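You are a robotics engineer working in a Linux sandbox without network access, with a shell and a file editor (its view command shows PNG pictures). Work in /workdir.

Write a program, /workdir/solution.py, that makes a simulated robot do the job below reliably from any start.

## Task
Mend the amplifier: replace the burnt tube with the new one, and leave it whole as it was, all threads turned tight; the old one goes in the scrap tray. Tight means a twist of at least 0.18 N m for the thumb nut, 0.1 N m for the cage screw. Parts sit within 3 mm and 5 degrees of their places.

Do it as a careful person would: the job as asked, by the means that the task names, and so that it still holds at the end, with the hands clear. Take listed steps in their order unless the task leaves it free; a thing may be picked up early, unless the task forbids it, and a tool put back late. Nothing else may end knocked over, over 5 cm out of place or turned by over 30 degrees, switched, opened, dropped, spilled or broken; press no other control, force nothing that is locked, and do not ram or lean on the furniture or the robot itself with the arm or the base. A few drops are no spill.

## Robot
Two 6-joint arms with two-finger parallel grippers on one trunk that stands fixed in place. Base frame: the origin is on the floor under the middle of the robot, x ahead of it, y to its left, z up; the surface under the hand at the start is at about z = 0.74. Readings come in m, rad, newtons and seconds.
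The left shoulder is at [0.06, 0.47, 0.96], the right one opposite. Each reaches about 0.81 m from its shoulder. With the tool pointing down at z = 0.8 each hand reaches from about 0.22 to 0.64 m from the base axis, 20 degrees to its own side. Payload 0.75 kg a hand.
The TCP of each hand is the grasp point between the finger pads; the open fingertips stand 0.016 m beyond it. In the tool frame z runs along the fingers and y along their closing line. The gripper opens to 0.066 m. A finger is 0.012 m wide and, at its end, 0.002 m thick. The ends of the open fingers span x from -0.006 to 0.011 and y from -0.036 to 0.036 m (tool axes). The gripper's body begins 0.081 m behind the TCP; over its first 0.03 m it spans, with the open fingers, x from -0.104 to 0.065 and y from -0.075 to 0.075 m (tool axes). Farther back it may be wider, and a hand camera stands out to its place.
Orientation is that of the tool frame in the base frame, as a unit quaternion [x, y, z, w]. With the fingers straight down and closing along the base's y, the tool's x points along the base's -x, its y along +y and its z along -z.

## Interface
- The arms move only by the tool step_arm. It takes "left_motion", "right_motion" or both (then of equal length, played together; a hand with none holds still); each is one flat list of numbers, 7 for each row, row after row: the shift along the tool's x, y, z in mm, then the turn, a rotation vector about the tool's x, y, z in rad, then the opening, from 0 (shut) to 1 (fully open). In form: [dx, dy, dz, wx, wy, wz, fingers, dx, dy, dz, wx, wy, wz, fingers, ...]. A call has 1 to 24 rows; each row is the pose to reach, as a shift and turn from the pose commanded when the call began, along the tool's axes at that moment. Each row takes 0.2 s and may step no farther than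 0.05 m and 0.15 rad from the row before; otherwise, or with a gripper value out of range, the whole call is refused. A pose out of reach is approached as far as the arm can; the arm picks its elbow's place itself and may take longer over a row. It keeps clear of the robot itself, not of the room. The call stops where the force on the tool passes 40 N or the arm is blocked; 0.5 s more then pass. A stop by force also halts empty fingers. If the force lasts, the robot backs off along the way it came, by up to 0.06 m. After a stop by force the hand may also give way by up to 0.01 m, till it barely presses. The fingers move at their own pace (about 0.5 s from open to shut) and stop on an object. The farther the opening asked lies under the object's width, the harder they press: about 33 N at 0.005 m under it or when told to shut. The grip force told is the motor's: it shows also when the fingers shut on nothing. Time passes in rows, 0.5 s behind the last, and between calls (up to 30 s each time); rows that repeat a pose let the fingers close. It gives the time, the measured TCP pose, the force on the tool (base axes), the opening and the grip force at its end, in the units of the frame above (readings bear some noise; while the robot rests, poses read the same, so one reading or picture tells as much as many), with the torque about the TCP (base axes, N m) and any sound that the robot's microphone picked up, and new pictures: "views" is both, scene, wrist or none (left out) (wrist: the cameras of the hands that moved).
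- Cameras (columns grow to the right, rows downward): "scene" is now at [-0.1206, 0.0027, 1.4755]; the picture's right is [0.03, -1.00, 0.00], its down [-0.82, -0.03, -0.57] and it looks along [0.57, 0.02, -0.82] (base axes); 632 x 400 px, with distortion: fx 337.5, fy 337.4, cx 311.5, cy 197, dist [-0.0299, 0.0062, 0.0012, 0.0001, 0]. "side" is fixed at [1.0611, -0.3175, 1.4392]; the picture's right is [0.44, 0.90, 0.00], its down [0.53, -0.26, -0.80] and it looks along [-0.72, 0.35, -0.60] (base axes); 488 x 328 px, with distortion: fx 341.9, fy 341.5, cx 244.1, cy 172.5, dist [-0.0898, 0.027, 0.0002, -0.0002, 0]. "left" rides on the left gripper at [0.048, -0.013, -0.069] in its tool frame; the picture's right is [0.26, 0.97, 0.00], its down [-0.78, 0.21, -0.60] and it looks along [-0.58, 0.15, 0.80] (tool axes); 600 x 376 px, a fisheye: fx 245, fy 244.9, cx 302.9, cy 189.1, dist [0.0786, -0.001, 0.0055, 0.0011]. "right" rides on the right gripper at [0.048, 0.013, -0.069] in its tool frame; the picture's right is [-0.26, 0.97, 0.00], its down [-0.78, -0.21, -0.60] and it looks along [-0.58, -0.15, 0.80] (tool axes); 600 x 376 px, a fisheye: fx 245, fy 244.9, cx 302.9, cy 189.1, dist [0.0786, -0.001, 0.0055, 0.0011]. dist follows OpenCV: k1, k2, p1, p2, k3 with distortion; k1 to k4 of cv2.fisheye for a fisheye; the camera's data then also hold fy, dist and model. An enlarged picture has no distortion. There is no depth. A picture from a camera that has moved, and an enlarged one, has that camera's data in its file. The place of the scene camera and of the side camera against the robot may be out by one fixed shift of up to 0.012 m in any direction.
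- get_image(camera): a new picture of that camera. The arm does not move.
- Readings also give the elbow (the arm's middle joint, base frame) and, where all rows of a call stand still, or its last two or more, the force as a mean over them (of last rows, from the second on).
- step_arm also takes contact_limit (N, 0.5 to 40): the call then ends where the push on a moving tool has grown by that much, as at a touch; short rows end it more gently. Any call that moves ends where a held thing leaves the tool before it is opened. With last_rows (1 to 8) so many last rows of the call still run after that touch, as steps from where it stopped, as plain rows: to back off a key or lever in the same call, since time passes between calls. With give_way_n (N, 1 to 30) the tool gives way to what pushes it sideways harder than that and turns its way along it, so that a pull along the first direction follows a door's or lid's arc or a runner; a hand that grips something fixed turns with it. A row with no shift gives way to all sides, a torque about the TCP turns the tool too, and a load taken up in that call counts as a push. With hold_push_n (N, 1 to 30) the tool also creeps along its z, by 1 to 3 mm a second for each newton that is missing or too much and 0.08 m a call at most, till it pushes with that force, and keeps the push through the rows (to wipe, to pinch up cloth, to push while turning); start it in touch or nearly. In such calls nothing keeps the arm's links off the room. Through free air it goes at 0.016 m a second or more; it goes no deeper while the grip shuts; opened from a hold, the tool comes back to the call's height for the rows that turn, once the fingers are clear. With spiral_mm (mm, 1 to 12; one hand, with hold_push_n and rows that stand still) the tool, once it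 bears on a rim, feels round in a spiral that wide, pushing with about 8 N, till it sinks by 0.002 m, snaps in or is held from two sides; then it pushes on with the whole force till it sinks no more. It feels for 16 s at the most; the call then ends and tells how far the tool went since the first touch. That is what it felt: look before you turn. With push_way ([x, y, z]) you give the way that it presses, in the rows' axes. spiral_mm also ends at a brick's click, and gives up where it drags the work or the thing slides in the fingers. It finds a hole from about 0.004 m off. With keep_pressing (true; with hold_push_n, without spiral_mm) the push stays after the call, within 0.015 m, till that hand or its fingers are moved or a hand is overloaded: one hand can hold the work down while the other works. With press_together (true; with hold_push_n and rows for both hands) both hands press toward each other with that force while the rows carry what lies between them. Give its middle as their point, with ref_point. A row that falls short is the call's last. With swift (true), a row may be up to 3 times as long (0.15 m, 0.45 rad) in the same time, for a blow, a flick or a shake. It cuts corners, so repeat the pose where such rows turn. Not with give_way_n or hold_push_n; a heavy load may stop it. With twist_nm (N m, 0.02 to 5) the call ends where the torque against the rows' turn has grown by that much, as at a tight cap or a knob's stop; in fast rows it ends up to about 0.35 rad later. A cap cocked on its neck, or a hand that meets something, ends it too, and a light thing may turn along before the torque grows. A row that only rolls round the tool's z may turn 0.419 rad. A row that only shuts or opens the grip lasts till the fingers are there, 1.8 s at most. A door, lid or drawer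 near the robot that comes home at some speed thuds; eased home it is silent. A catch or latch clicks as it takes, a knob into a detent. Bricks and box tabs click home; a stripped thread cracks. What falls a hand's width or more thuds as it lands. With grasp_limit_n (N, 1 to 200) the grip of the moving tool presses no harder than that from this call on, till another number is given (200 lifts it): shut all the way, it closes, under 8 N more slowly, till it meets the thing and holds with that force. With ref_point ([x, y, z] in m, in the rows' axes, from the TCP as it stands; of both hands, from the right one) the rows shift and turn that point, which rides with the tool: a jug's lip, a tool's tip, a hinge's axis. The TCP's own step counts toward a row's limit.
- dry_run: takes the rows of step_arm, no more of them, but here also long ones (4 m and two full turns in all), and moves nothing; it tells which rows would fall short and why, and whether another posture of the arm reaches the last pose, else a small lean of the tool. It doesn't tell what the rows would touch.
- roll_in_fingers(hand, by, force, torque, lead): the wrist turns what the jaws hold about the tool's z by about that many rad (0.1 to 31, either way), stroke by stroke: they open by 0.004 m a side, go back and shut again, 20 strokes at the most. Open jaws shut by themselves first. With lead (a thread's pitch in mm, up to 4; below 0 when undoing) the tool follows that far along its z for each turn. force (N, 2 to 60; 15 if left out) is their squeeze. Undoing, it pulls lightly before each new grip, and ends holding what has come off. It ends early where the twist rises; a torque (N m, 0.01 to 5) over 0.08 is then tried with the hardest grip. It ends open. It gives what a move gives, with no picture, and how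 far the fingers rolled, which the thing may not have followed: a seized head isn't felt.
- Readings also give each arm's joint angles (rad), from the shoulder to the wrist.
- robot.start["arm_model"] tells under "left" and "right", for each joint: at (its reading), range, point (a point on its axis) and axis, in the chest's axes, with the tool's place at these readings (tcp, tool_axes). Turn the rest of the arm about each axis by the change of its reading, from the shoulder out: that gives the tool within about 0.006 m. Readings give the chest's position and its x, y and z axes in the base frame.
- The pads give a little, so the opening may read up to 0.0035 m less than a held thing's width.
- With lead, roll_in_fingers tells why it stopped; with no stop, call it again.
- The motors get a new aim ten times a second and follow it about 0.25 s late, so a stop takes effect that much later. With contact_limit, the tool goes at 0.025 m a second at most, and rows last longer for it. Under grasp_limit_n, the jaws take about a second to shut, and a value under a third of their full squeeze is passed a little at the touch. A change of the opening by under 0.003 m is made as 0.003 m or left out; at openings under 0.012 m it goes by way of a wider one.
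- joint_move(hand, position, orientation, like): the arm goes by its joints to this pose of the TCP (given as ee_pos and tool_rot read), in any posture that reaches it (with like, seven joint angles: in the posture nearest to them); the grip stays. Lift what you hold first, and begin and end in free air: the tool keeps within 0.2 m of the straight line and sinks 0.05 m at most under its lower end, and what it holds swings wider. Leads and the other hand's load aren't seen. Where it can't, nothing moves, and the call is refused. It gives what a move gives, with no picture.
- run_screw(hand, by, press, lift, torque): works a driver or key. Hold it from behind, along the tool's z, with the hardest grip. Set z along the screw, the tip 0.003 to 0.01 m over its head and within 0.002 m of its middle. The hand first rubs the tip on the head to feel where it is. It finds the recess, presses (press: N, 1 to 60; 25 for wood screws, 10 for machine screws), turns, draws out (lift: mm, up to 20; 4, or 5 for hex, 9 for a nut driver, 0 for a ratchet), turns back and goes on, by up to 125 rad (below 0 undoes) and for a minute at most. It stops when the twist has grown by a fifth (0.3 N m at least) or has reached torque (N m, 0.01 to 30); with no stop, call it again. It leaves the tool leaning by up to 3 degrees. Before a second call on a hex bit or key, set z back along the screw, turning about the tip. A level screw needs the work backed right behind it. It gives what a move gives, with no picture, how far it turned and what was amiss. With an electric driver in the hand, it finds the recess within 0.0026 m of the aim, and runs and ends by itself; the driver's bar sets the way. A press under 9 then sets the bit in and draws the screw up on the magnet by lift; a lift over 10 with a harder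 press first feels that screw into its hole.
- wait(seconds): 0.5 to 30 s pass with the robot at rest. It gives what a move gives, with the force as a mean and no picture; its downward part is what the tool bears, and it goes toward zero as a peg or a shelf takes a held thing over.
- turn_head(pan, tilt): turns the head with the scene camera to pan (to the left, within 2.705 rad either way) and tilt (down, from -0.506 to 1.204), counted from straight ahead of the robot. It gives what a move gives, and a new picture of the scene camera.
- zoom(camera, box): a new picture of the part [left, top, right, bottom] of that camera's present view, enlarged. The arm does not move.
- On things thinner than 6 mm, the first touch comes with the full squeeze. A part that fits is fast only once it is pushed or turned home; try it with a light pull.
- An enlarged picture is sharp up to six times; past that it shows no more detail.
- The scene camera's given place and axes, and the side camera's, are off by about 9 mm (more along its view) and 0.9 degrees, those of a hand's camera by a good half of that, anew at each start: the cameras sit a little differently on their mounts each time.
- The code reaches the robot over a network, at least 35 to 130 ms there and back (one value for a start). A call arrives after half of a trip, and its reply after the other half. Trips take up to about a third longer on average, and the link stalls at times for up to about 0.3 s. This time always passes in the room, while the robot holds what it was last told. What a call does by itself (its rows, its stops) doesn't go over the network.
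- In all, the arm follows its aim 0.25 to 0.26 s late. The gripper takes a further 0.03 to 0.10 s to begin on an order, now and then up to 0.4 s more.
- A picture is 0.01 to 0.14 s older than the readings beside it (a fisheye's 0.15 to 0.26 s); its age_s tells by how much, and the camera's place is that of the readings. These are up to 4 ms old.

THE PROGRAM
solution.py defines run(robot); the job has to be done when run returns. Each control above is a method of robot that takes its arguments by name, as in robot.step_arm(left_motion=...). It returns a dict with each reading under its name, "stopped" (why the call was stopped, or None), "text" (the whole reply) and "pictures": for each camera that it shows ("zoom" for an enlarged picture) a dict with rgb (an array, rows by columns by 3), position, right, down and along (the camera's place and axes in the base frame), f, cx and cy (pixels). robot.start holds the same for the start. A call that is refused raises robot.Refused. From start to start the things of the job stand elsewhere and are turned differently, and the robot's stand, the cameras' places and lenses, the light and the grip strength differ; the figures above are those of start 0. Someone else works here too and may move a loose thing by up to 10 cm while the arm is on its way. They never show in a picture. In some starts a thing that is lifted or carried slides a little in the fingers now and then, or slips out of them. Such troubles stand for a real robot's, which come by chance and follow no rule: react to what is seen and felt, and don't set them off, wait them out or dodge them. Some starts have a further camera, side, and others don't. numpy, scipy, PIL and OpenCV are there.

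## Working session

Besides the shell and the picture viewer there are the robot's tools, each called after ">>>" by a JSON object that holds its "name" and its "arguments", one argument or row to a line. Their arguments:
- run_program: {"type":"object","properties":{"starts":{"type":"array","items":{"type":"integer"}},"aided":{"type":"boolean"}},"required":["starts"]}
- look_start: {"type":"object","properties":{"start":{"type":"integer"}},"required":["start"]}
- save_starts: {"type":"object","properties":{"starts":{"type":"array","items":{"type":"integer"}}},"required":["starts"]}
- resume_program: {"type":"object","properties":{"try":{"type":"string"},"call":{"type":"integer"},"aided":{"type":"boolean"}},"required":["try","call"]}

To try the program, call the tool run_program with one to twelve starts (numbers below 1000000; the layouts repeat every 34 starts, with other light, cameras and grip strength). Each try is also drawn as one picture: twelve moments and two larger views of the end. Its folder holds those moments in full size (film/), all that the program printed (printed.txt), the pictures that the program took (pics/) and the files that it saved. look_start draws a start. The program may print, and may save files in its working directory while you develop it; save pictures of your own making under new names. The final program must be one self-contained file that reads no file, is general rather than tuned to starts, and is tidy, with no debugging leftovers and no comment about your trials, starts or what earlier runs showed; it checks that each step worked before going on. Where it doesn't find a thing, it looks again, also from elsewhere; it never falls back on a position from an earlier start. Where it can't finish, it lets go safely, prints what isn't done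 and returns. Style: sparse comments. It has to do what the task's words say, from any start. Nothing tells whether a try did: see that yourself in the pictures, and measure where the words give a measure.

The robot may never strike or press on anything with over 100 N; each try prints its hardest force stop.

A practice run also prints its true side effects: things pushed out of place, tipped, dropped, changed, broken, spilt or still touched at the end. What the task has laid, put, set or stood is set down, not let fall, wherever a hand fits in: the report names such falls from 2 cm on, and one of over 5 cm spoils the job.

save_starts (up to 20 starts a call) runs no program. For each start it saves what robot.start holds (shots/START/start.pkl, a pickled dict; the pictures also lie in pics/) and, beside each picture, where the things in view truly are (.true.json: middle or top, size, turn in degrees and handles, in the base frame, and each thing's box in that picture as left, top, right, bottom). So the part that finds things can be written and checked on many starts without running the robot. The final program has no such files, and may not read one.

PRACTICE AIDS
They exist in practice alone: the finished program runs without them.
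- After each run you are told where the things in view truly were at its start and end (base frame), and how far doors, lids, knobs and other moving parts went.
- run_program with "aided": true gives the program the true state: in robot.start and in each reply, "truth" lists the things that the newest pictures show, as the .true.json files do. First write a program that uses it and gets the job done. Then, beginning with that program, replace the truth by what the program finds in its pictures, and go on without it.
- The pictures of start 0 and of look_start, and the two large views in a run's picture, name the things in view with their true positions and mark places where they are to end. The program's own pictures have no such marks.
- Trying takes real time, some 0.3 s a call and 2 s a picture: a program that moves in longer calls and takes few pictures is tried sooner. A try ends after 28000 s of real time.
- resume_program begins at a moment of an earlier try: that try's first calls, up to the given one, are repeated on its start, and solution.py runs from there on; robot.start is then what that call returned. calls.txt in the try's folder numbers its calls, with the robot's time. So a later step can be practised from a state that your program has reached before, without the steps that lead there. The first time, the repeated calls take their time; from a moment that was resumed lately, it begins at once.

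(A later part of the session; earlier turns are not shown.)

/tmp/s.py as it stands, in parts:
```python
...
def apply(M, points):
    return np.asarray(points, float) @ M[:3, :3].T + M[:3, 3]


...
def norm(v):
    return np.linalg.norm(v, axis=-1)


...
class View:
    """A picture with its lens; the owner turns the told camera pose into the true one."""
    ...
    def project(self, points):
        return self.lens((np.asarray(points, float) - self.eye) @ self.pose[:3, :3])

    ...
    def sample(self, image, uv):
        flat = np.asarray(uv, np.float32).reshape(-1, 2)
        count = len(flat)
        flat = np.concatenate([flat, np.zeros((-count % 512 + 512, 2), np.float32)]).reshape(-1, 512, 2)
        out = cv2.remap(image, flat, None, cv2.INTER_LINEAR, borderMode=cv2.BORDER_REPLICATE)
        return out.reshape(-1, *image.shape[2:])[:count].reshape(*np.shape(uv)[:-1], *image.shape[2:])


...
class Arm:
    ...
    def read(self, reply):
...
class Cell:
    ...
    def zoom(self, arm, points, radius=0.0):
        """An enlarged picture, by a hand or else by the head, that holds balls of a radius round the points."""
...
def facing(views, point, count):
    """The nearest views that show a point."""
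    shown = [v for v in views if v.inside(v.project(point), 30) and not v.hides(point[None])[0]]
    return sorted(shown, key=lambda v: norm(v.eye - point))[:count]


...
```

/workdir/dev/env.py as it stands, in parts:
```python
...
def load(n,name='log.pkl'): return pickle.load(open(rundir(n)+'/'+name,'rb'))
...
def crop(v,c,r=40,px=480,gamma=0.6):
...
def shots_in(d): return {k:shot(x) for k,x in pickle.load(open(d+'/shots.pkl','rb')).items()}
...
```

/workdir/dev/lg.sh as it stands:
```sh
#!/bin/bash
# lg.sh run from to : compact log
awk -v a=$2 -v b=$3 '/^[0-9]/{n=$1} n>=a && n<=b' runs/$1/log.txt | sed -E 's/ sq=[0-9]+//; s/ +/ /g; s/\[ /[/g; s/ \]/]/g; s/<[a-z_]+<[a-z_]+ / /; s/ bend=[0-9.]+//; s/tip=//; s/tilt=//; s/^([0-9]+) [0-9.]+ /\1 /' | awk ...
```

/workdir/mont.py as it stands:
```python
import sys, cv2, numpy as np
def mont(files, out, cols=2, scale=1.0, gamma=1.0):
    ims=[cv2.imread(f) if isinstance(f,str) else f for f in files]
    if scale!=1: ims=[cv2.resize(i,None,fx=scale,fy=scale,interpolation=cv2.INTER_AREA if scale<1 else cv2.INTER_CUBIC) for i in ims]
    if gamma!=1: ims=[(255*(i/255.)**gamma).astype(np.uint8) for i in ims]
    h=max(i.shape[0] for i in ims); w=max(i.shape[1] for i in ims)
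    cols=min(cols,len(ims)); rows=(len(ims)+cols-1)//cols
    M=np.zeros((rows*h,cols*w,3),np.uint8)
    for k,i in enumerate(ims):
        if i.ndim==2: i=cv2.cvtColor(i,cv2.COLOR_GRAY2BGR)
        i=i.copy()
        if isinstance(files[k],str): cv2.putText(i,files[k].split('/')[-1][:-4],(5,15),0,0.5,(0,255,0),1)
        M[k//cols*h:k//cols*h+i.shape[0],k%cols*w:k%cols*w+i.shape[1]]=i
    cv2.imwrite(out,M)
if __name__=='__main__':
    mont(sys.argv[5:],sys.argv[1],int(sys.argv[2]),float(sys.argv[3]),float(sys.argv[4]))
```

```bash
cd /workdir; for s in 68 123 106 113 117 147 141; do echo == $s; grep -E "^# (misses|room|snap new|down)" runs/059_start$s/log.txt | cut -c1-420; done
```

```text
== 68
# misses [[-1.6, 1.8, -4.7], [-0.4, 25.1, -4.3], [0.7, 16.8, -4.7], [0.4, -7.0, -4.5], [-0.4, -34.8, -6.4], [-1.7, -22.2, -4.5]] [ 0.9372  0.8658 -0.4823] [ 1.4923 -0.7583 -0.1921] 78 [0.0219 0.4487 0.4623 0.8425 0.8297 0.7931 0.6966 0.3265 0.2918 0.0086]
# room 0.013966416725377963 1.7139839710362008 [0.0016 0.0001 0.0181]
# snap new [('tube', [0.409, 0.098, 0.842], -90.0, 0), ('tube', [0.409, 0.17, 0.842], -86.0, 0)]
# down [ 0.0535 -0.2555 -0.2328]
# down [-0.1324 -0.1574  0.4649]
# down [-0.3566  0.222   0.6666]
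== 123
# misses [[0.0, 9.3, 0.9], [3.4, -22.5, 1.5], [2.6, 3.6, -1.3], [1.8, 12.6, -0.8], [-0.2, -17.9, 0.7], [-1.5, -1.3, 0.5]] [2.2387 0.6642 1.0064] [-0.0006  0.1429 -0.1572] 88 [0.7118 0.9354 0.9361 0.9149 0.8872 0.8092 0.0404]
# room 0.0 0.22800241895268747 [0.0029 0.0003 0.0114]
# misses [[1.9, 41.1, -1.7], [1.2, 30.0, -2.6], [1.3, 9.3, 0.9], [-1.1, -15.4, -4.2], [-1.3, 9.8, -3.7], [1.0, 19.9, -4.5]] [ 1.4956 -0.5745  0.4938] [1.3734 0.0945 0.9044] 272 [0.0088 0.0364 0.102  0.0903 0.0424 0.009  0.0796 0.0802 0.056  0.0088 0.3997 0.6158 0.6788 0.6857 0.6851 0.2502 0.0463]
# room 0.01856844791899993 1.4892183306347817 [0.0039 0.0003 0.0168]
# snap new [('tube', [0.359, 0.048, 0.842], -90.0, 0), ('tube', [0.359, 0.12, 0.842], -96.0, 0)]
# down [-0.093  -0.4402  0.7888]
# down [ 0.1363 -0.1798  0.3666]
== 106
# misses [[0.9, 11.4, 0.1], [2.6, 37.9, 1.7], [4.6, 2.2, 0.3], [4.1, -8.0, 0.7], [1.9, 25.0, 1.5], [0.2, 22.7, 1.8]] [2.0656 0.8851 2.3917] [-0.4174 -0.5627  0.8749] 78 [0.2053 0.662  0.8053 0.8045 0.7661 0.7202 0.1307]
# room 0.0 0.660579331729165 [0.0017 0.0004 0.0125]
# misses [[1.8, 12.4, -0.1], [3.8, 25.6, 1.0], [4.8, 3.5, 0.2], [4.1, -4.9, -2.3], [1.4, -6.0, -0.4], [0.9, -12.4, -0.4]] [2.0754 0.2227 2.805 ] [ 0.5307 -0.7556  0.1767] 268 [0.1688 0.6655 0.7329 0.68   0.6288 0.6002 0.0343 0.0134]
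# room 0.014945578543185739 1.106353258725197 [0.0012 0.0001 0.0139]
# snap new [('tube', [0.361, 0.146, 0.842], -45.0, 0), ('tube', [0.31, 0.197, 0.842], -46.0, 0)]
# down [-0.1115  0.1245 -0.2635]
# down [-0.0313 -0.0242  0.1135]
# down [-0.0995  0.0745  0.3077]
== 113
# misses [[-4.0, 17.4, -0.9], [-1.5, 13.3, -1.1], [0.9, -14.8, -1.0], [-0.0, -17.4, -0.9], [-2.3, -20.5, -0.3], [-4.8, 0.5, -0.1]] [ 2.8773 -0.1152 -1.9848] [-0.6935 -0.9476 -0.2027] 84 [0.0219 0.0373 0.0365 0.2764 0.6526 0.6166 0.5699 0.5121 0.5556 0.148  0.0074 0.0155]
# room 0.01365256861796909 1.0783867468554693 [0.001  0.0001 0.0139]
# snap new [('tube', [0.409, -0.052, 0.843], -90.0, 0), ('tube', [0.409, 0.02, 0.842], -90.0, 0)]
# down [-0.4579 -0.1224  0.6758]
# down [-0.2592 -0.18    0.3683]
# down [ 0.0087 -0.0842  0.1754]
== 117
# misses [[-0.6, 12.4, -4.4], [0.2, 19.6, -5.6], [2.1, 0.4, -4.7], [2.4, -28.7, -4.4], [1.2, -32.7, -4.3], [-0.4, -3.8, -4.4]] [1.0703 1.2461 0.8037] [ 0.3012 -1.5221 -0.302 ] 286 [0.0781 0.1128 0.1423 0.0635 0.0705 0.1116 0.0851 0.0058 0.0568 0.055  0.029  0.0118 0.0167 0.0159 0.0103 0.0601 0.6799 0.7109 0.7448 0.7363 0.7621 0.0888]
# room 0.014046666867393937 1.4874692389586834 [0.0025 0.0002 0.0171]
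# snap new [('tube', [0.459, 0.098, 0.842], -90.0, 0), ('tube', [0.459, 0.17, 0.842], -91.0, 0)]
# down [ 0.1103  0.1582 -0.2732]
# down [-0.1099 -0.0851 -0.3292]
# down [ 0.2321 -0.1857 -0.6151]
== 147
# misses [[-5.1, 9.8, -3.9], [-2.2, 0.3, -2.9], [0.2, -6.9, -3.5], [-0.7, -45.3, -2.5], [-4.1, -37.1, -1.8], [-6.0, 3.2, -3.4]] [ 3.1646 -0.3629 -3.0001] [-0.8433 -1.3238 -0.7266] 84 [0.0342 0.0209 0.0039 0.3099 0.4572 0.5564 0.6067 0.689  0.7108]
# room 0.01843386338035112 1.3751790874960903 [0.0008 0.     0.0164]
# snap new [('tube', [0.408, -0.052, 0.842], -90.0, 0), ('tube', [0.409, 0.02, 0.842], -90.0, 0)]
# down [ 0.0768 -0.025  -0.1796]
# down [ 0.1991  0.1201 -0.2792]
# down [ 0.2673  0.1145 -0.4762]
== 141
# misses [[-2.7, 31.5, 2.6], [-0.5, 16.2, 2.8], [1.3, 29.0, 3.3], [0.3, -0.9, 2.0], [-1.5, -0.4, 2.5], [-3.4, 17.2, 2.5]] [ 1.7632  1.5153 -1.0857] [ 0.4263 -0.6878  0.8918] 86 [0.2428 0.9548 0.9625 0.9413 0.9199 0.8631 0.4642]
# room 0.0 0.6469074229502424 [ 0.0025 -0.0001  0.0114]
# misses [[-0.5, 19.6, 1.4], [-1.2, 16.6, 1.3], [-1.2, 2.0, 3.7], [-0.5, -12.0, 4.9], [-0.7, -4.7, 1.6], [-0.2, 21.8, 2.5]] [ 0.0983  0.4191 -0.7182] [ 0.9938 -0.0765  0.4076] 274 [0.0431 0.1053 0.1158 0.0817 0.0289 0.1167 0.1321 0.0827 0.0155 0.1036 0.1664 0.1273 0.0713 0.0476 0.1146 0.1422 0.1147 0.0451 0.0364 0.6197 0.6361 0.6472 0.6621 0.6677
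# room 0.017950567427463242 1.046352974050694 [0.0032 0.     0.0107]
# snap new [('tube', [0.359, 0.048, 0.842], -90.0, 0), ('tube', [0.359, 0.12, 0.842], -90.0, 0)]
# down [ 0.0478 -0.0565  0.3867]
# down [ 0.0647 -0.003   0.135 ]
# down [-0.0198  0.1103 -0.1306]
```

```bash
cd /workdir; dev/lg.sh 059_start123 396 410 | cut -c1-200; dev/lg.sh 059_start123 540 630 | cut -c1-190
```

```text
396 l roll n=7 [416.6 287.9 927.5] [-0.2 0.2] q6=0.005 w=66.0 F=[-0.3 0.3 2.7] 
397 get_image look 
398 l roll n=7 [415.8 288.2 926.6] [-0.5 0.3] q6=-2.096 w=66.0 F=[-5.5 1.9 -0.7] 
399 get_image look 
# fit170 bar_shape v=3 at [415.3 285.2 752.] moved [-0.1 -1.2 0.] [0. 0. -1.5] merit 0.40
# fit171 bar_shape v=3 at [415.3 285. 752.] moved [3.3 0. 0.] [0. 0. -1.5] merit 0.40
# fit172 bar_shape v=3 at [225.6 -69. 752.] moved [-0.4 -9. 0.] [0. 0. -1.2] merit 0.18
# fit173 bar_shape v=3 at [251.2 -16.6 752.] moved [1.2 -1.6 0.] [0. 0. 3.4] merit 0.10
# fit174 bar_shape v=3 at [350.1 442.2 752.] moved [1.1 -1.8 0.] [0. 0. -0.4] merit 0.04
400 l set_grip n=1 [415.9 288.4 926.5] [-0.4 0.4] q6=-2.101 w=53.0 F=[-2.6 0.7 0.7] 
401 l go n=24 [415.3 286.1 978.7] [-1.9 1.5] q6=0.371 w=53.0 F=[-15.2 7.5 -5.8] 
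402 l go n=8 [416.8 286.6 774.1] [-2.1 1.7] q6=0.501 w=53.0 F=[1.4 -2.6 4.5] 
403 l place n=6 [416.2 284.6 760.7] [-1. 0.8] q6=0.497 w=53.0 F=[3.7 -2.3 5.5]  miss [-0.7 0.7 -0.6] bias [-0.4 0.3 -0.2]
404 l lower n=5 [416.2 286.1 742.8] [0.2 0.3] q6=0.503 w=53.0 F=[3.8 -1.6 5.8] 
405 l set_grip n=1 [416.2 286.2 742.5] [0.4 0.3] q6=0.505 w=37.0 F=[9.1 -6.1 10.] 
406 l go n=24 [414.9 286.3 825.2] [-0. 0.5] q6=0.501 w=0.0 F=[-4.4 3.1 -0.9] stopped in row 6 (left hand): the held thing left the tool; the commanded pose is now the mea
# TROUBLE something has slipped out of the left hand Lost ['bar_on:416', 'put_over_stud:300', 'travel:295', 'go:277', 'drive:364', 'play:358']
407 l set_grip n=1 [415.1 286.4 825.4] [0.1 0.5] q6=0.502 w=30.0 F=[-5.7 3.2 -0.4] 
408 l go n=4 [417. 284.4 870.7] [0.8 -0.1] q6=0.497 w=30.0 F=[0. -0.5 -9.7] 
409 l set_grip n=1 [416.9 284.1 871.3] [0.7 -0.1] q6=0.496 w=66.0 F=[-1.6 -0.2 -0.7] 
410 l go n=4 [414.9 284.8 984.6] [1.6 -0.5] q6=0.494 w=66.0 F=[0.1 0.2 -9.9] 

540 l set_grip n=1 [360.7 78.8 926.5] [0.1 -0.3] q6=2.096 w=66.0 F=[-2.9 2.7 -0.8] 
541 l go n=17 [481.1 436.8 980.7] [0.1 0.1] q6=2.091 w=66.0 F=[-13.1 0.3 -5.5] 
542 get_image look 
543 l roll n=7 [480.7 437.1 979.7] [-0.1 0.2] q6=0.005 w=66.0 F=[6.2 -1. 4.7] 
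544 get_image look 
545 l roll n=7 [479.8 436.1 977.8] [-0.3 0.2] q6=-2.097 w=66.0 F=[6.4 -0.6 3.1] 
546 get_image look 
# fit200 cage_shape v=3 at [475.9 434.4 864.] moved [-1.8 -0.5 0.] [0. 0. -0.1] merit 0.61
# fit201 cage_shape v=3 at [592.4 469.6 864.] moved [4.4 -4.4 0.] [0. 0. -4.1] merit 0.14
547 l set_grip n=1 [479.7 436. 977.6] [-0.3 0.1] q6=-2.098 w=30.0 F=[4.6 -0.9 2.3] 
548 l go n=22 [481. 432.9 912.1] [18.1 -0.] q6=0.168 w=30.0 F=[1.3 -1.1 5.1] 
549 l place n=6 [479.9 435.1 898.3] [17.9 -0.2] q6=0.161 w=30.0 F=[2. -1.1 6.9]  miss [1.1 -0.7 0.4] bias [0.6 -0.3 0.1]
550 l lower n=6 [480.7 434.8 872.1] [17.9 -0.2] q6=0.168 w=30.0 F=[1.9 0. 6.7] 
551 l set_grip n=1 [480.9 434.8 871.7] [17.9 -0.2] q6=0.168 w=13.7 F=[2.9 0.4 9.2] 
552 l go n=11 [481.1 433.7 952.] [18.8 -0.2] q6=0.161 w=0.0 F=[-1.4 -1.1 -0.6] stopped in row 5 (left hand): the held thing left the tool; the commanded pose is now the m
# TROUBLE something has slipped out of the left hand Lost ['cage_on:357', 'go:277', 'drive:364', 'play:358']
553 l set_grip n=1 [481.2 434.6 952.2] [18.8 0.1] q6=0.163 w=30.0 F=[-0.4 1.3 -0.2] 
554 l go n=4 [469.3 435.1 993.9] [19.7 -0.] q6=0.160 w=30.0 F=[0. 0.4 -8.9] 
555 l set_grip n=1 [468.9 434.6 994.6] [19.7 -0.2] q6=0.160 w=66.0 F=[1.9 -1.1 2.6] 
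556 joint_move anchor 
557 l go n=19 [475.1 433.7 979.5] [-0. -0.1] q6=2.102 w=66.0 F=[-16.1 1. -5.7] 
558 get_image look 
559 l roll n=7 [476.1 433.7 979.1] [-0.3 -0.1] q6=0.005 w=66.0 F=[-16.1 1.6 -5.4] 
560 get_image look 
561 l roll n=7 [476.8 434.1 978.8] [-0.3 0.] q6=-2.100 w=66.0 F=[-15.1 0.5 -4.] 
562 get_image look 
# fit202 cage_shape v=3 at [475.7 434.5 864.] moved [-0.5 0.8 0.] [0. 0. -0.2] merit 0.58
# fit203 cage_shape v=3 at [585.2 465.2 864.] moved [-3.8 6.2 0.] [0. 0. 3.5] merit 0.14
563 l set_grip n=1 [477.1 434.2 978.9] [-0.3 0.] q6=-2.100 w=66.0 F=[-10. 0.2 -1.9] 
564 l go n=3 [476.1 434.4 977.7] [-0.2 -0.] q6=-2.100 w=66.0 F=[19.7 -2. 3.5] 
565 get_image look 
566 l roll n=7 [475.9 435.2 978.] [-0.1 -0.1] q6=-0.009 w=66.0 F=[8.3 -1.7 -1.6] 
567 get_image look 
568 l roll n=7 [475.6 434.8 978.3] [-0.2 -0.2] q6=2.098 w=66.0 F=[5.8 -0.7 -3.9] 
569 get_image look 
# fit204 cage_shape v=3 at [476.1 434.3 864.] moved [0.4 -0.2 0.] [0. 0. 0.1] merit 0.58
# fit205 cage_shape v=3 at [559.9 509.3 864.] moved [0.9 3.3 0.] [0. 0. 2.1] merit 0.16
570 l set_grip n=1 [475.5 434.9 978.5] [-0.2 -0.1] q6=2.098 w=30.0 F=[8.7 0.4 -1.7] 
571 l go n=20 [480.8 433.6 911.3] [18. 0.] q6=0.162 w=30.0 F=[3.2 0.2 6.4] 
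572 l place n=6 [480.6 434. 899.8] [18. -0.2] q6=0.162 w=30.0 F=[1.9 -1.3 6.4]  miss [0.6 0.3 -1.2] bias [0.9 -0.2 -0.6]
573 l lower n=6 [483.2 434. 872.2] [17.9 -0.2] q6=0.171 w=30.0 F=[1.6 0.8 6.6] 
574 l place n=7 [483. 432.7 871.5] [18. -0.1] q6=0.180 w=30.0 F=[1.7 -1.1 6.1]  miss [-1.8 1.6 1.1] bias [-0.6 1. 0.1]
575 l place n=7 [480.5 434. 874.3] [18. -0.2] q6=0.168 w=30.0 F=[2.7 -0.7 7.4]  miss [0.7 0.2 -1.7] bias [-0.3 1.1 -1.3]
576 l set_grip n=1 [480.6 434.5 873.8] [18.1 -0.2] q6=0.164 w=13.7 F=[4.7 -1.9 10.3] 
577 l go n=11 [482.5 431.8 978.1] [18.8 -0.4] q6=0.154 w=0.0 F=[-3.1 0.7 -1.6] stopped in row 7 (left hand): the held thing left the tool; the commanded pose is now the m
# TROUBLE something has slipped out of the left hand Lost ['cage_on:357', 'go:277', 'drive:364', 'play:358']
578 l set_grip n=1 [482.6 431.6 978.2] [18.8 -0.5] q6=0.155 w=30.0 F=[-4.4 0.1 -1.1] 
579 l go n=4 [470.3 432.5 1021.] [19.7 -0.5] q6=0.154 w=30.0 F=[0.6 0.6 -8.9] 
580 l set_grip n=1 [470.2 432.2 1021.8] [19.7 -0.6] q6=0.154 w=66.0 F=[-1.2 0.1 -1.4] 
581 joint_move anchor 
582 l go n=19 [478.4 432.6 979.5] [-0.1 0.] q6=2.101 w=66.0 F=[-13.5 0.7 -3.6] 
583 get_image look 
584 l roll n=7 [478.6 432.2 980.2] [-0.1 -0.1] q6=0.006 w=66.0 F=[-4. -0.3 2.1] 
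585 get_image look 
586 l roll n=7 [479.2 432.6 980.1] [0. 0.] q6=-2.093 w=66.0 F=[-6.5 1.5 -1.4] 
587 get_image look 
# fit206 cage_shape v=3 at [472. 423.8 864.] moved [-6.2 -7.9 0.] [0. 0. -2.5] merit 0.57
# fit207 cage_shape v=3 at [507.4 488.1 864.] moved [1.4 1.1 0.] [0. 0. -0.9] merit 0.14
588 l set_grip n=1 [479.1 432.6 979.9] [-0. 0.] q6=-2.094 w=66.0 F=[-6.4 0.7 -0.4] 
589 l go n=3 [472. 423.6 978.1] [-0.4 -0.1] q6=-2.104 w=66.0 F=[18.3 -1.1 4.] 
590 get_image look 
591 l roll n=7 [471.7 422.7 978.3] [-0.1 -0.2] q6=-0.003 w=66.0 F=[18.6 -3. 3.5] 
592 get_image look 
593 l roll n=7 [471.5 422.7 978.5] [-0.1 -0.1] q6=2.095 w=66.0 F=[12.8 -1.7 0.9] 
594 get_image look 
# fit208 cage_shape v=3 at [472. 423.8 864.] moved [0. 0. 0.] [0. 0. 0.] merit 0.54
# fit209 cage_shape v=3 at [518. 474.6 864.] moved [2. -3.4 0.] [0. 0. 0.] merit 0.16
595 l set_grip n=1 [471.4 423. 978.7] [-0.1 -0.1] q6=2.095 w=30.0 F=[10.6 -1.1 -1.] 
596 l go n=20 [476.9 423.7 911.6] [17.9 -0.8] q6=0.135 w=30.0 F=[2.6 0.6 5.9] 
597 l place n=6 [476.7 423.6 895.8] [17.8 -0.8] q6=0.138 w=30.0 F=[2.1 -0.9 7.5]  miss [0.4 0. 2.9] bias [-0.1 1.1 1.3]
598 l place n=7 [476.8 423.8 900.3] [17.9 -1.] q6=0.138 w=30.0 F=[1.7 -1.1 6.8]  miss [0.3 -0.2 -1.7] bias [-0. 1. 0.]
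599 l lower n=6 [476.8 424.9 872.] [17.9 -1.] q6=0.137 w=30.0 F=[3. -0.6 6.4] 
600 l place n=7 [477.7 425.2 871.4] [17.9 -0.9] q6=0.131 w=30.0 F=[2.7 -1.3 6.4]  miss [-0.6 -1.6 1.2] bias [-0.3 -0.3 0.8]
601 l place n=7 [475.8 423. 871.7] [18. -1.] q6=0.143 w=30.0 F=[3.2 -0.9 6.6]  miss [1.2 0.6 0.9] bias [0.5 -0. 1.3]
602 l place n=7 [477.8 423.2 872.9] [18. -0.9] q6=0.144 w=30.0 F=[2.5 -0.6 7.6]  miss [-0.7 0.4 -0.3] bias [0.2 0.1 1.2]
603 l set_grip n=1 [477.6 423.3 872.2] [17.9 -0.8] q6=0.144 w=13.7 F=[-4.8 0.6 2.8] 
604 l go n=11 [479.1 423.3 1065.8] [17.5 -0.9] q6=0.118 w=13.7 F=[1.9 0.4 -13.6] 
605 l go n=22 [356.1 49.9 1073.6] [0.1 -18.5] q6=-0.650 w=13.7 F=[-14.7 19.4 -18.] 
606 zoom zoom 
# fit210 cage_frame_shape v=1 at [349. 44. 1065.7] moved [-0. -0.4 -1.] [-1.2 0. 0.] merit 0.60
# fit211 cage_front_shape v=1 at [349. 44.3 1065.7] moved [0. 0.3 -0.] [-0.1 0. 0.] merit 0.63
# fit212 cage_front_shape v=1 at [349. 44.4 1065.7] moved [-0. 0.1 -0.] [-0.1 0.1 0.1] merit 0.63
607 l go n=13 [358.4 49.9 965.1] [0.1 -17.1] q6=-0.722 w=13.7 F=[2.1 -1.3 2.5] 
608 zoom zoom 
# fit213 cage_frame_shape v=1 at [350.6 43.2 957.6] moved [-0. -1. 0.3] [-0. 0. 0.] merit 0.67
# fit214 cage_front_shape v=1 at [350.6 43.2 957.6] moved [0. 0. 0.] [0. 0. 0.] merit 0.71
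# fit215 cage_front_shape v=1 at [350.6 43.2 957.6] moved [0. 0. 0.] [0. 0. 0.] merit 0.71
609 l place n=6 [361.6 50.9 949.9] [0.2 -17.1] q6=-0.735 w=13.7 F=[-0.5 0.6 0.6]  miss [-0.4 0.4 -4.8] bias [-0.2 0.2 -4.3]
610 l place n=6 [361. 51.1 944.4] [0.3 -17.2] q6=-0.740 w=13.7 F=[2.1 -3.6 2.8]  miss [0.1 0.3 0.8] bias [-0.1 0.3 -3.9]
611 zoom zoom 
# fit216 cage_frame_shape v=1 at [353.1 43.7 936.8] moved [-0. -0.5 -0.] [0.2 -0. -0.] merit 0.70
# fit217 cage_front_shape v=1 at [353.1 43.7 936.8] moved [0. 0. 0.] [0. 0. 0.] merit 0.71
# fit218 cage_front_shape v=1 at [353.1 43.8 936.8] moved [0. 0.1 -0.] [-0.1 0. -0.1] merit 0.72
612 l place n=7 [361.3 50. 943.6] [0.1 -17.2] q6=-0.741 w=13.7 F=[-1.2 0.9 0.1]  miss [-0.1 1.7 1.5] bias [-0.2 1.7 -2.8]
613 l place n=7 [362.7 51.2 947.2] [0.2 -17.2] q6=-0.738 w=13.7 F=[1.2 -2.7 2.]  miss [-1.5 0.5 -2.] bias [-1.3 1.9 -4.6]
614 l place n=7 [362.2 52. 943.7] [0.1 -17.1] q6=-0.740 w=13.7 F=[1. -1.4 1.9]  miss [-1. -0.2 1.4] bias [-1.9 1.8 -3.5]
615 l place n=7 [360.4 51. 943.] [0.2 -16.9] q6=-0.737 w=13.7 F=[0.5 -1.7 1.3]  miss [0.8 0.7 2.1] bias [-1.5 2.1 -1.6]
616 l place n=7 [360.4 51.1 945.4] [0.2 -17.2] q6=-0.735 w=13.7 F=[1.2 -2.6 2.8]  miss [0.8 0.6 -0.2] bias [-1.2 2.4 -1.7]
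617 l place n=7 [359.8 53.4 944.3] [0.2 -17.1] q6=-0.738 w=13.7 F=[-1.1 1.6 -1.4]  miss [1.4 -1.7 0.9] bias [-0.2 1.1 -1.2]
618 l place n=7 [360.4 52. 948.7] [0.2 -17.4] q6=-0.738 w=13.7 F=[1.9 -3.2 2.7]  miss [0.8 -0.2 -3.5] bias [0.2 1. -4.3]
619 zoom zoom 
# fit219 cage_frame_shape v=1 at [352.4 45. 941.] moved [0. 0.2 -0.1] [-0.1 0. 0.] merit 0.70
# fit220 cage_front_shape v=1 at [352.4 45.2 941.] moved [0. 0.3 0.1] [-0.1 0. 0.] merit 0.71
# fit221 cage_front_shape v=1 at [352.4 45.3 941.2] moved [0. 0. 0.1] [-0. 0. 0.] merit 0.71
620 l place n=7 [362.8 51. 944.6] [0.4 -17.2] q6=-0.740 w=13.7 F=[2.3 -3.1 2.6]  miss [-1.6 0.2 0.5] bias [-1. 1.1 -4.1]
621 l place n=7 [359. 50.9 942.5] [0. -16.9] q6=-0.735 w=13.7 F=[3.1 -4.2 2.4]  miss [2.2 0.3 2.6] bias [0.9 1.2 -1.8]
622 l place n=7 [362.5 51.5 945.3] [0.2 -17.1] q6=-0.742 w=13.7 F=[1.5 -2.8 2.]  miss [-1.3 -0.3 -0.2] bias [0.1 1.1 -1.9]
623 l place n=7 [362.1 50. 945.9] [0.4 -17.2] q6=-0.737 w=13.7 F=[2. -2.7 2.7]  miss [-0.9 1.3 -0.8] bias [-0.5 1.9 -2.3]
624 l place n=7 [360.9 52.4 946.1] [0.1 -17.] q6=-0.737 w=13.7 F=[3.5 -4.7 3.1]  miss [0.3 -1.2 -1.1] bias [-0.3 1.1 -2.9]
625 l place n=7 [361. 51.1 946.5] [0.3 -17.1] q6=-0.737 w=13.7 F=[0.5 -0.8 1.]  miss [0.2 0.1 -1.4] bias [-0.3 1.2 -4.]
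626 zoom zoom 
# fit222 cage_frame_shape v=1 at [353.1 43.8 939.] moved [-0. -0.6 -0.1] [0.1 -0. -0.] merit 0.69
# fit223 cage_front_shape v=1 at [353.1 43.8 939.] moved [0. 0. 0.] [0. 0. 0.] merit 0.72
# fit224 cage_front_shape v=1 at [353.1 43.8 939.] moved [0. 0. 0.] [0. 0. 0.] merit 0.72
627 l place n=7 [361.2 52.3 944.2] [0.2 -17.2] q6=-0.740 w=13.7 F=[1. -3.3 2.9]  miss [0. -0.5 0.9] bias [-0.3 1. -3.5]
628 zoom zoom 
# fit225 cage_frame_shape v=1 at [353.2 45.2 936.1] moved [-0. 0.1 -0.6] [0.1 -0. -0.] merit 0.69
# fit226 cage_front_shape v=1 at [353.2 45.2 936.1] moved [0. 0. 0.] [0. 0. 0.] merit 0.70
# fit227 cage_front_shape v=1 at [353.2 45.2 936.2] moved [0. 0. 0.1] [0.1 0. 0.] merit 0.70
629 l lower n=9 [362.1 51.4 927.4] [0.3 -17.5] q6=-0.757 w=13.7 F=[5.6 -4.4 13.9] 
630 l set_grip n=1 [361.8 51.3 927.5] [0.2 -17.5] q6=-0.759 w=33.6 F=[-3.3 2.6 -1.1] 
```

```bash
cd /workdir; rm -f v/a.png; ls runs/059_start123/s; python - <<'E'
exec(open('/workdir/dev/env.py').read())
d='runs/059_start123'; S=shots_in(d); F=pickle.load(open(d+'/fits.pkl','rb')); ims=[]
for i in (200,204,208):
    f=F[i]
    for post in POSTS:
        P=apply(f['pose']@post,Z*0.003); v=facing([S[k] for k in f['views']],P,1)[0]; ims.append(crop(v,v.project(P),35,300))
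for i in (210,225):
    f=F[i]; v=S[f['views'][0]]
    for post in POSTS:
        P=apply(f['pose']@post,Z*0.003); ims.append(crop(v,v.project(P),55,300))
n=len(F)
for f in F[-2:]:
    v=S[f['views'][0]]; ims.append(cv2.resize(v.rgb[...,::-1],(300,300)))
mont(ims,'v/a.png',6,0.9)
E
```

```text
cageon.jpg
new.jpg
nuttight.jpgTraceback (most recent call last):
  File "<stdin>", line 6, in <module>
IndexError: list index out of range
```

View /workdir/v/a.png

```text
The path /workdir/v/a.png does not exist. Please provide a valid path.
```

```bash
cd /workdir; rm -f v/a.png; python - <<'E'
exec(open('/workdir/dev/env.py').read())
d='runs/059_start123'; S=shots_in(d); F=pickle.load(open(d+'/fits.pkl','rb')); ims=[]
for i in (200,204,208):
    f=F[i]
    for post in POSTS:
        P=apply(f['pose']@post,Z*0.003); v=sorted([S[k] for k in f['views']],key=lambda v:norm(v.project(P)-v.centre))[0]; ims.append(crop(v,v.project(P),35,300))
for i in (210,225):
    f=F[i]; v=S[f['views'][0]]
    for post in POSTS:
        P=apply(f['pose']@post,Z*0.003); ims.append(crop(v,v.project(P),55,300))
n=len(F)
for f in F[-2:]:
    v=S[f['views'][0]]; ims.append(cv2.resize(v.rgb[...,::-1],(300,300)))
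mont(ims,'v/a.png',6,0.9)
E
```

```text
(no output)
```

View /workdir/v/a.png

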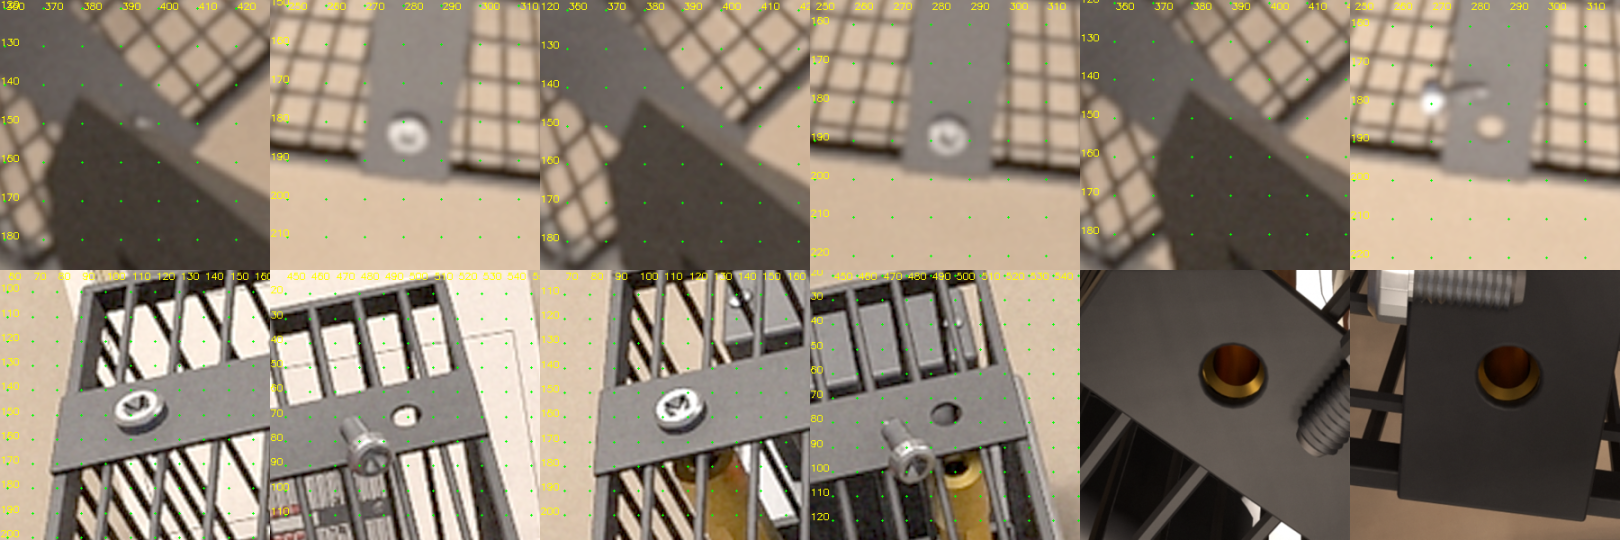

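```bash
cd /workdir; for s in 68 123 113; do n=$(grep -n "^# room" runs/059_start$s/log.txt | tail -1 | cut -d: -f1); c=$(head -$n runs/059_start$s/log.txt | grep -E "^[0-9]" | tail -1 | cut -d' ' -f1); e=$(awk '/^[0-9]/{n=$1} /===== baron/{print n}' runs/059_start$s/log.txt); echo "== $s"; dev/lg.sh 059_start$s $((c-1)) $((e-2)) | grep -v "^# misses" | cut -c1-200; done
```

```text
== 68

345 l roll n=5 [281.2 35.2 1028.4] [-0.6 -38.4] q6=-2.621 w=24.3 F=[-1.7 -0.2 2.5] 
346 zoom zoom 
# fit114 tube_foot_shape v=1 at [283.1 -2.4 989.1] moved [-1.4 -0.3 1.6] [0.1 -1. 0.9] merit 0.52
# fit115 tube_foot_shape v=1 at [283. 0.4 992.6] moved [-1.6 -0.2 2.1] [0.1 -0.9 0.8] merit 0.61
# fit116 tube_foot_shape v=1 at [283.1 0.2 993.3] moved [-1.6 -3. -0.2] [0.1 -1. 0.9] merit 0.61
# fit117 tube_foot_shape v=1 at [282.8 4.4 996.8] moved [-1.9 -1.6 0.4] [0. -0.8 0.7] merit 0.42
# fit118 tube_foot_shape v=1 at [283. 5.6 998.5] moved [-1.6 -3. -0.9] [0.1 -1.2 1.1] merit 0.38
# fit119 tube_foot_shape v=1 at [292.1 8.3 1005.] moved [7.4 -3. 2.6] [0.3 -5.9 5.3] merit 0.31 misses [[-1.6, 1.8, -4.7], [-0.4, 25.1, -4.3], [0.7, 16.8, -4.7], [0.4, -7.0, -4.5], [-0.4, -34.8, -6.4]
# room 0.013966416725377963 1.7139839710362008 [0.0016 0.0001 0.0181]
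347 r go n=20 [300.5 -379.4 1044.] [-0.2 0.2] q6=-0.105 w=65.7 F=[3.2 2.3 -7.1] 
348 l go n=24 [349.2 108.7 1000.7] [-1. -19.1] q6=0.178 w=24.3 F=[-9.7 9.4 0.] 
349 l go n=24 [407.8 170.7 913.] [0.2 1.8] q6=2.574 w=24.3 F=[0. -2.3 4.8] 
350 l place n=6 [405.5 171. 882.5] [0.2 1.7] q6=2.577 w=24.3 F=[0.2 -1.4 4.5]  miss [1.6 0.2 -0.5] bias [1.3 0.1 -0.2]
351 l place n=7 [408.4 172.6 881.] [0.3 1.7] q6=2.574 w=24.3 F=[0.3 -1.3 5.]  miss [-1.4 -1.4 1.1] bias [0.3 -0.8 0.4]
352 l place n=7 [408.6 170. 882.6] [0.3 1.7] q6=2.576 w=24.3 F=[1.1 -1.6 5.3]  miss [-1.6 1.3 -0.6] bias [-0.9 -0. 0.2]
353 l place n=7 [406. 170.4 880.9] [0.2 1.7] q6=2.578 w=24.3 F=[0.7 -1.8 4.9]  miss [1.1 0.8 1.1] bias [-0.2 0.4 0.8]
354 l place n=7 [406.6 170.9 882.7] [0.3 1.4] q6=2.579 w=24.3 F=[1. -1.7 5.4]  miss [0.3 0.5 -0.7] bias [-0.1 0.6 0.5]
355 l lower n=7 [408.8 170.2 876.1] [0.8 1.1] q6=2.579 w=24.3 F=[6. -5.5 19.7] 
356 l feel_in n=2 [406.3 172.3 862.2] [1.5 1.1] q6=2.592 w=24.3 F=[7.5 -5.2 -0.3] the left tool went since the first touch: [-0.0023, 0.0021, -0.0144] | heard: snap | sto
357 l push n=2 [406.2 172.3 862.3] [1.5 1.1] q6=2.592 w=24.3 F=[-2.5 2. -9.4] 
358 l set_grip n=1 [405.9 172.2 862.5] [1.5 1.1] q6=2.592 w=38.4 F=[4.7 -4. -6.] 
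359 l go n=6 [405.7 171.5 930.] [2.2 0.3] q6=2.586 w=38.4 F=[1.8 -1.9 -7.] 
== 123

380 l roll n=5 [281.5 38. 1015.] [3.1 -41.6] q6=2.607 w=24.5 F=[-2.8 2.1 1.3] 
381 zoom zoom 
# fit164 tube_foot_shape v=1 at [286. -1.8 978.] moved [0.9 1.1 0.3] [0.1 -0.3 0.3] merit 0.50
# fit165 tube_foot_shape v=1 at [285.8 1.2 981.4] moved [0.9 1.2 1.] [-0.2 0.8 -0.8] merit 0.54
# fit166 tube_foot_shape v=1 at [286. 1.3 981.8] moved [1.3 -1.6 -1.3] [0.1 -0.5 0.6] merit 0.54
# fit167 tube_foot_shape v=1 at [286.3 4.4 986.8] moved [1.7 -1.4 0.9] [-0.1 0.3 -0.3] merit 0.48
# fit168 tube_foot_shape v=1 at [285.6 9.4 990.9] moved [1.3 0.7 2.2] [-0.2 0.7 -0.7] merit 0.40
# fit169 tube_foot_shape v=1 at [286.5 16.3 986.3] moved [2.4 4.6 -5.1] [0.2 -0.7 0.8] merit 0.42 misses [[1.9, 41.1, -1.7], [1.2, 30.0, -2.6], [1.3, 9.3, 0.9], [-1.1, -15.4, -4.2], [-1.3, 9.8, -3.7],
# room 0.01856844791899993 1.4892183306347817 [0.0039 0.0003 0.0168]
382 r go n=20 [298. -378.9 1043.1] [-0. 0.2] q6=-0.163 w=66.0 F=[0.3 1.6 -9.1] 
383 l go n=13 [361. 121.2 910.] [0.2 -1.4] q6=2.437 w=24.5 F=[2.9 -2.2 6.2] 
384 l place n=6 [360.9 119.9 877.3] [0.5 -1.6] q6=2.438 w=24.5 F=[1.8 -2.8 6.4]  miss [0.7 1.1 1.5] bias [0.3 0.7 1.]
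385 l place n=7 [361.6 120.6 877.8] [0.3 -1.5] q6=2.434 w=24.5 F=[-1.6 1.3 3.3]  miss [0.2 0.5 0.9] bias [0.4 0.9 1.6]
386 l lower n=7 [362.1 120.9 863.] [0. -1.4] q6=2.434 w=24.5 F=[0.7 -1.8 5.8] 
387 l lower n=4 [362.3 121.1 861.7] [0.2 -1.8] q6=2.431 w=24.5 F=[2.9 -3.4 17.7] heard: snap
388 l push n=2 [362.1 121. 861.7] [0.2 -1.8] q6=2.431 w=24.5 F=[0.6 -1. 3.4] 
389 l set_grip n=1 [362.6 120.3 861.6] [0.3 -2.] q6=2.431 w=38.4 F=[1.8 -1.2 0.1] 
390 l go n=5 [361.7 120.8 918.1] [0.3 -2.1] q6=2.431 w=38.4 F=[-0.8 -0.2 -9.] 
== 113

369 l roll n=5 [281.3 35.7 1024.7] [1.2 -41.3] q6=-2.616 w=24.4 F=[4.5 -4.7 4.9] 
370 zoom zoom 
# fit114 tube_foot_shape v=1 at [281.8 -5. 987.7] moved [-4. -0.9 0.6] [-0.2 -0.7 0.7] merit 0.27
# fit115 tube_foot_shape v=1 at [281.2 4.6 991.4] moved [-4.5 5.9 1.5] [0. 0.1 -0.1] merit 0.59
# fit116 tube_foot_shape v=1 at [281.4 5.8 991.] moved [-4.3 4.1 -1.7] [0. 0. -0.] merit 0.60
# fit117 tube_foot_shape v=1 at [281.3 5.5 991.1] moved [-4.3 0.9 -4.4] [0. 0. -0.] merit 0.59
# fit118 tube_foot_shape v=1 at [281.4 5.4 991.1] moved [-4.2 -2. -7.1] [0. 0.1 -0.1] merit 0.59
# fit119 tube_foot_shape v=1 at [280.9 14.5 1002.3] moved [-4.5 4.2 1.3] [-0. -0.1 0.1] merit 0.26 misses [[-4.0, 17.4, -0.9], [-1.5, 13.3, -1.1], [0.9, -14.8, -1.0], [-0.0, -17.4, -0.9], [-2.3, -20.5
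# room 0.01365256861796909 1.0783867468554693 [0.001 0.0001 0.0139]
371 r go n=12 [299.9 -380.7 1043.6] [-0. 0.3] q6=-0.096 w=66.0 F=[0.2 1.3 -9.3] 
372 l go n=24 [352.9 28.7 998.1] [-3.2 -22.4] q6=0.117 w=24.4 F=[-12.2 15. -1.] 
373 l go n=22 [410.3 19.9 910.6] [1.1 -0.8] q6=2.316 w=24.4 F=[3.4 -5.5 6.2] 
374 l place n=6 [408.3 23.3 877.2] [0.7 -0.3] q6=2.314 w=24.4 F=[6.3 -9.2 4.9]  miss [2. -1. 0.4] bias [1.8 -0.5 0.2]
375 l place n=7 [408.6 22.9 874.3] [0.7 -0.6] q6=2.315 w=24.4 F=[0. -0.6 2.8]  miss [1.6 -0.4 3.3] bias [3. -0.7 3.1]
376 l place n=7 [412.8 23.1 881.9] [1.1 -0.9] q6=2.311 w=24.4 F=[0.5 -1.6 4.4]  miss [-2.9 -0.3 -4.3] bias [0.5 -0.8 -0.8]
377 l place n=7 [409. 22. 877.5] [0.9 -0.6] q6=2.314 w=24.4 F=[-6.4 6.3 1.7]  miss [1.1 0.6 0.1] bias [1.1 -0.6 -0.8]
378 l place n=7 [407.8 22. 874.2] [0.9 -0.3] q6=2.318 w=24.4 F=[6.6 -8.8 5.]  miss [2.3 0.4 3.4] bias [3.1 -0.4 2.2]
379 l place n=7 [412.1 21. 882.3] [1.1 -0.7] q6=2.313 w=24.4 F=[3.7 -5.5 5.6]  miss [-2.2 1.6 -4.7] bias [1.2 0.8 -2.]
380 l place n=7 [409.6 24.8 875.3] [0.9 -0.6] q6=2.311 w=24.4 F=[4.8 -7.6 5.7]  miss [0.4 -2.3 2.3] bias [1.3 -1.3 0.]
381 l lower n=6 [409.8 23.2 862.2] [0.6 -0.3] q6=2.311 w=24.2 F=[-13. 15.8 1.5] 
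382 l lower n=4 [410.2 20.9 861.7] [0.9 -0.9] q6=2.310 w=24.4 F=[8.6 -14.1 16.7] 
383 l push n=4 [409.6 22. 860.7] [0.8 -0.7] q6=2.312 w=24.4 F=[-5.9 7.6 18.3] heard: snap
384 l push n=5 [409.4 22.3 860.9] [0.7 -0.5] q6=2.313 w=24.4 F=[-0.4 0.9 -0.4] 
385 l set_grip n=1 [409.7 21.7 860.9] [0.8 -0.7] q6=2.313 w=38.2 F=[12. -13.8 1.7] 
386 l go n=6 [409.9 22.2 916.7] [1.9 -2.] q6=2.313 w=38.2 F=[0.1 1.3 -7.7] 
```

```bash
cd /workdir; ls runs/059_start123/pics | sed -n '60,75p'; ls runs/059_start123/pics | wc -l; rm -f v/a.png; cat > dev/key.py <<'E'
exec(open('/workdir/dev/env.py').read())
ims=[]
for s in sys.argv[2:]:
    d=f'runs/{sys.argv[1]}_start{s}'; S=shots_in(d); F=pickle.load(open(d+'/fits.pkl','rb'))
    idx=[i for i,f in enumerate(F) if f['name']=='tube_foot_shape'][-36:]
    L=[l for l in open(d+'/log.txt') if l.startswith('# misses')][-1]
    for k in range(6):
        fs=[F[i] for i in idx[6*k:6*k+6]]; f=max(fs,key=lambda f:f['merit']-4*abs((inv(f['guess'])@f['pose'])[1,3])); v=S[f['views'][0]]
        a=np.radians(np.arange(-80,80,0.5))+np.pi/2; zs=np.arange(22,-6,-0.15)*MM
        P=np.stack([0.0166*np.cos(a)[None]+0*zs[:,None],0.0166*np.sin(a)[None]+0*zs[:,None],zs[:,None]+0*a[None]],-1)
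        im=v.sample(v.rgb,v.project(apply(f['pose'],P)))[...,::-1].copy(); im=(255*(im/255.)**0.6).astype(np.uint8)
        for t in range(0,320,40): cv2.line(im,(t,0),(t,6),(0,255,0),1)
        cv2.putText(im,f'{s} {k} {f["merit"]:.2f}',(3,180),0,0.45,(0,255,255),1); ims.append(im)
mont(ims,'v/a.png',6,0.85)
E
python dev/key.py 059 68 123 113 117
```

```text
050_right.png
052_left.json
052_left.png
053_right.json
053_right.png
061_zoom.json
061_zoom.png
064_zoom.json
064_zoom.png
066_zoom.json
066_zoom.png
132_zoom.json
132_zoom.png
134_zoom.json
134_zoom.png
137_zoom.json
274
```

View /workdir/v/a.png

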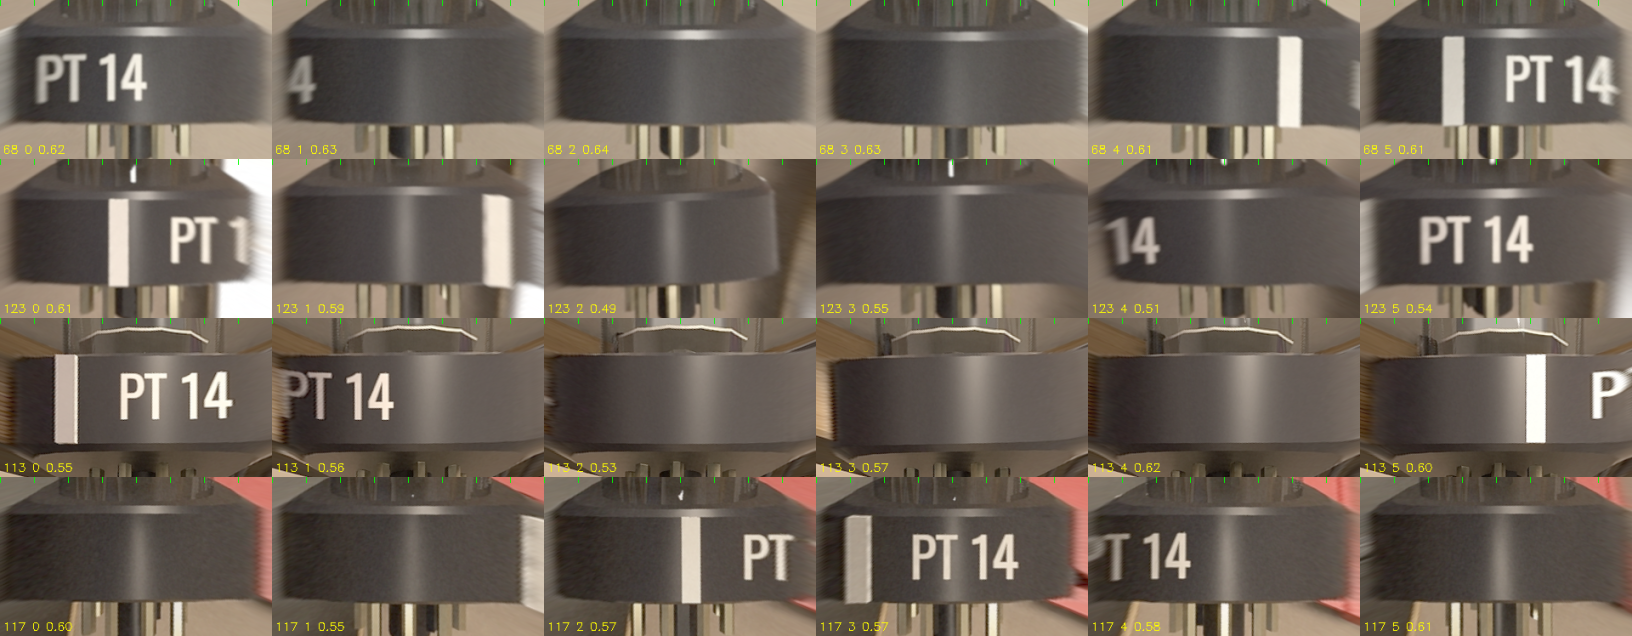

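```bash
cd /workdir; cat > solution.py <<'E'
exec(open('/workdir/dev/env.py').read())
def run(robot):
    os.makedirs('s',exist_ok=True)
    r=robot.get_image(camera='left'); print(r['left_ee_pos'],r['left_tool_rot'],[(t['name'],t['centre'],t['yaw'],t['tilt']) for t in r['truth'] if t['name']=='tube'])
    r2=robot.zoom(camera='left',box=[220,120,400,300]); cv2.imwrite('s/left.png',r2['pictures']['zoom']['rgb'][...,::-1])
    r=robot.get_image(camera='scene'); v=View(r['pictures']['scene']); p=np.array(r['left_ee_pos'])-Z*0.055
    uv=v.project(p); r2=robot.zoom(camera='scene',box=[int(uv[0]-40),int(uv[1]-30),int(uv[0]+40),int(uv[1]+30)]); cv2.imwrite('s/head.png',r2['pictures']['zoom']['rgb'][...,::-1])
    print([(t['name'],t['centre'],t['yaw'],t['tilt']) for t in r2['truth'] if t['name']=='tube'])
E
```

```text
(no output)
```

>>> {"name": "resume_program", "arguments": {
  "try": "059_start68",
  "call": 354,
  "aided": true
}}

```text
start 68: the program crashed; ended at 634 s after 1 calls; force stops 0; side effects: pa tube new is still touched; picture: runs/060_start68/film.png
truly, at the start (base frame, m): tube retainer bar middle [0.409, 0.134, 0.879], turned -90.0 degrees; tube cage middle [0.409, 0.11, 0.873], turned -90.0 degrees; rectifier tube middle [0.409, 0.044, 0.838], turned -90.0 degrees; tube middle [0.409, 0.098, 0.842], turned -90.0 degrees; tube middle [0.317, -0.064, 0.755], turned 11.0 degrees; thumb nut middle [0.409, 0.134, 0.893], turned -90.0 degrees; cage screw middle [0.409, 0.218, 0.916], turned -90.0 degrees; cage screw middle [0.409, 0.002, 0.916], turned -90.0 degrees; burnt tube middle [0.409, 0.17, 0.842], turned -90.0 degrees; scrap top [0.47, -0.274, 0.744], turned -108.0 degrees; tube power amplifier middle [0.445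, 0.11, 0.829], turned -90.0 degrees; cross screwdriver middle [0.497, -0.129, 0.755], turned -6.0 degrees; scrap tray middle [0.47, -0.274, 0.756], turned -108.0 degrees; leaflet middle [0.702, 0.244, 0.873], turned -76.0 degrees
truly, at the end (base frame, m): tube retainer bar middle [0.297, 0.376, 0.746], turned -45.0 degrees; tube cage middle [0.481, 0.511, 0.817], turned 0.0 degrees; rectifier tube middle [0.409, 0.044, 0.838], turned -90.0 degrees; tube middle [0.409, 0.098, 0.842], turned -90.0 degrees; tube middle [0.409, 0.168, 0.862], turned -88.0 degrees; thumb nut middle [0.447, 0.359, 0.748], turned -35.0 degrees; cage screw middle [0.372, 0.51, 0.86], turned 131.0 degrees; burnt tube middle [0.465, -0.276, 0.76], turned 142.0 degrees; scrap top [0.47, -0.274, 0.744], turned -108.0 degrees; tube power amplifier middle [0.445, 0.11, 0.829], turned -90.0 degrees; leaflet middle [0.702, 0.244, 0.873], turned -76.0 degrees; cross screwdriver middle [0.497, -0.129, 0.755], turned -6.0 degrees; scrap tray middle [0.47, -0.274, 0.756], turned -108.0 degrees; medium diffuser block middle [0.58, -0.535, 0.778], turned 95.0 degrees
Traceback (most recent call last):
  File "solution.py", line 4, in run
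    r=robot.get_image(camera='left'); print(r['left_ee_pos'],r['left_tool_rot'],[(t['name'],t['centre'],t['yaw'],t['tilt']) for t in r['truth'] if t['name']=='tube'])
                                            ~^^^^^^^^^^^^^^^
KeyError: 'left_ee_pos'
```

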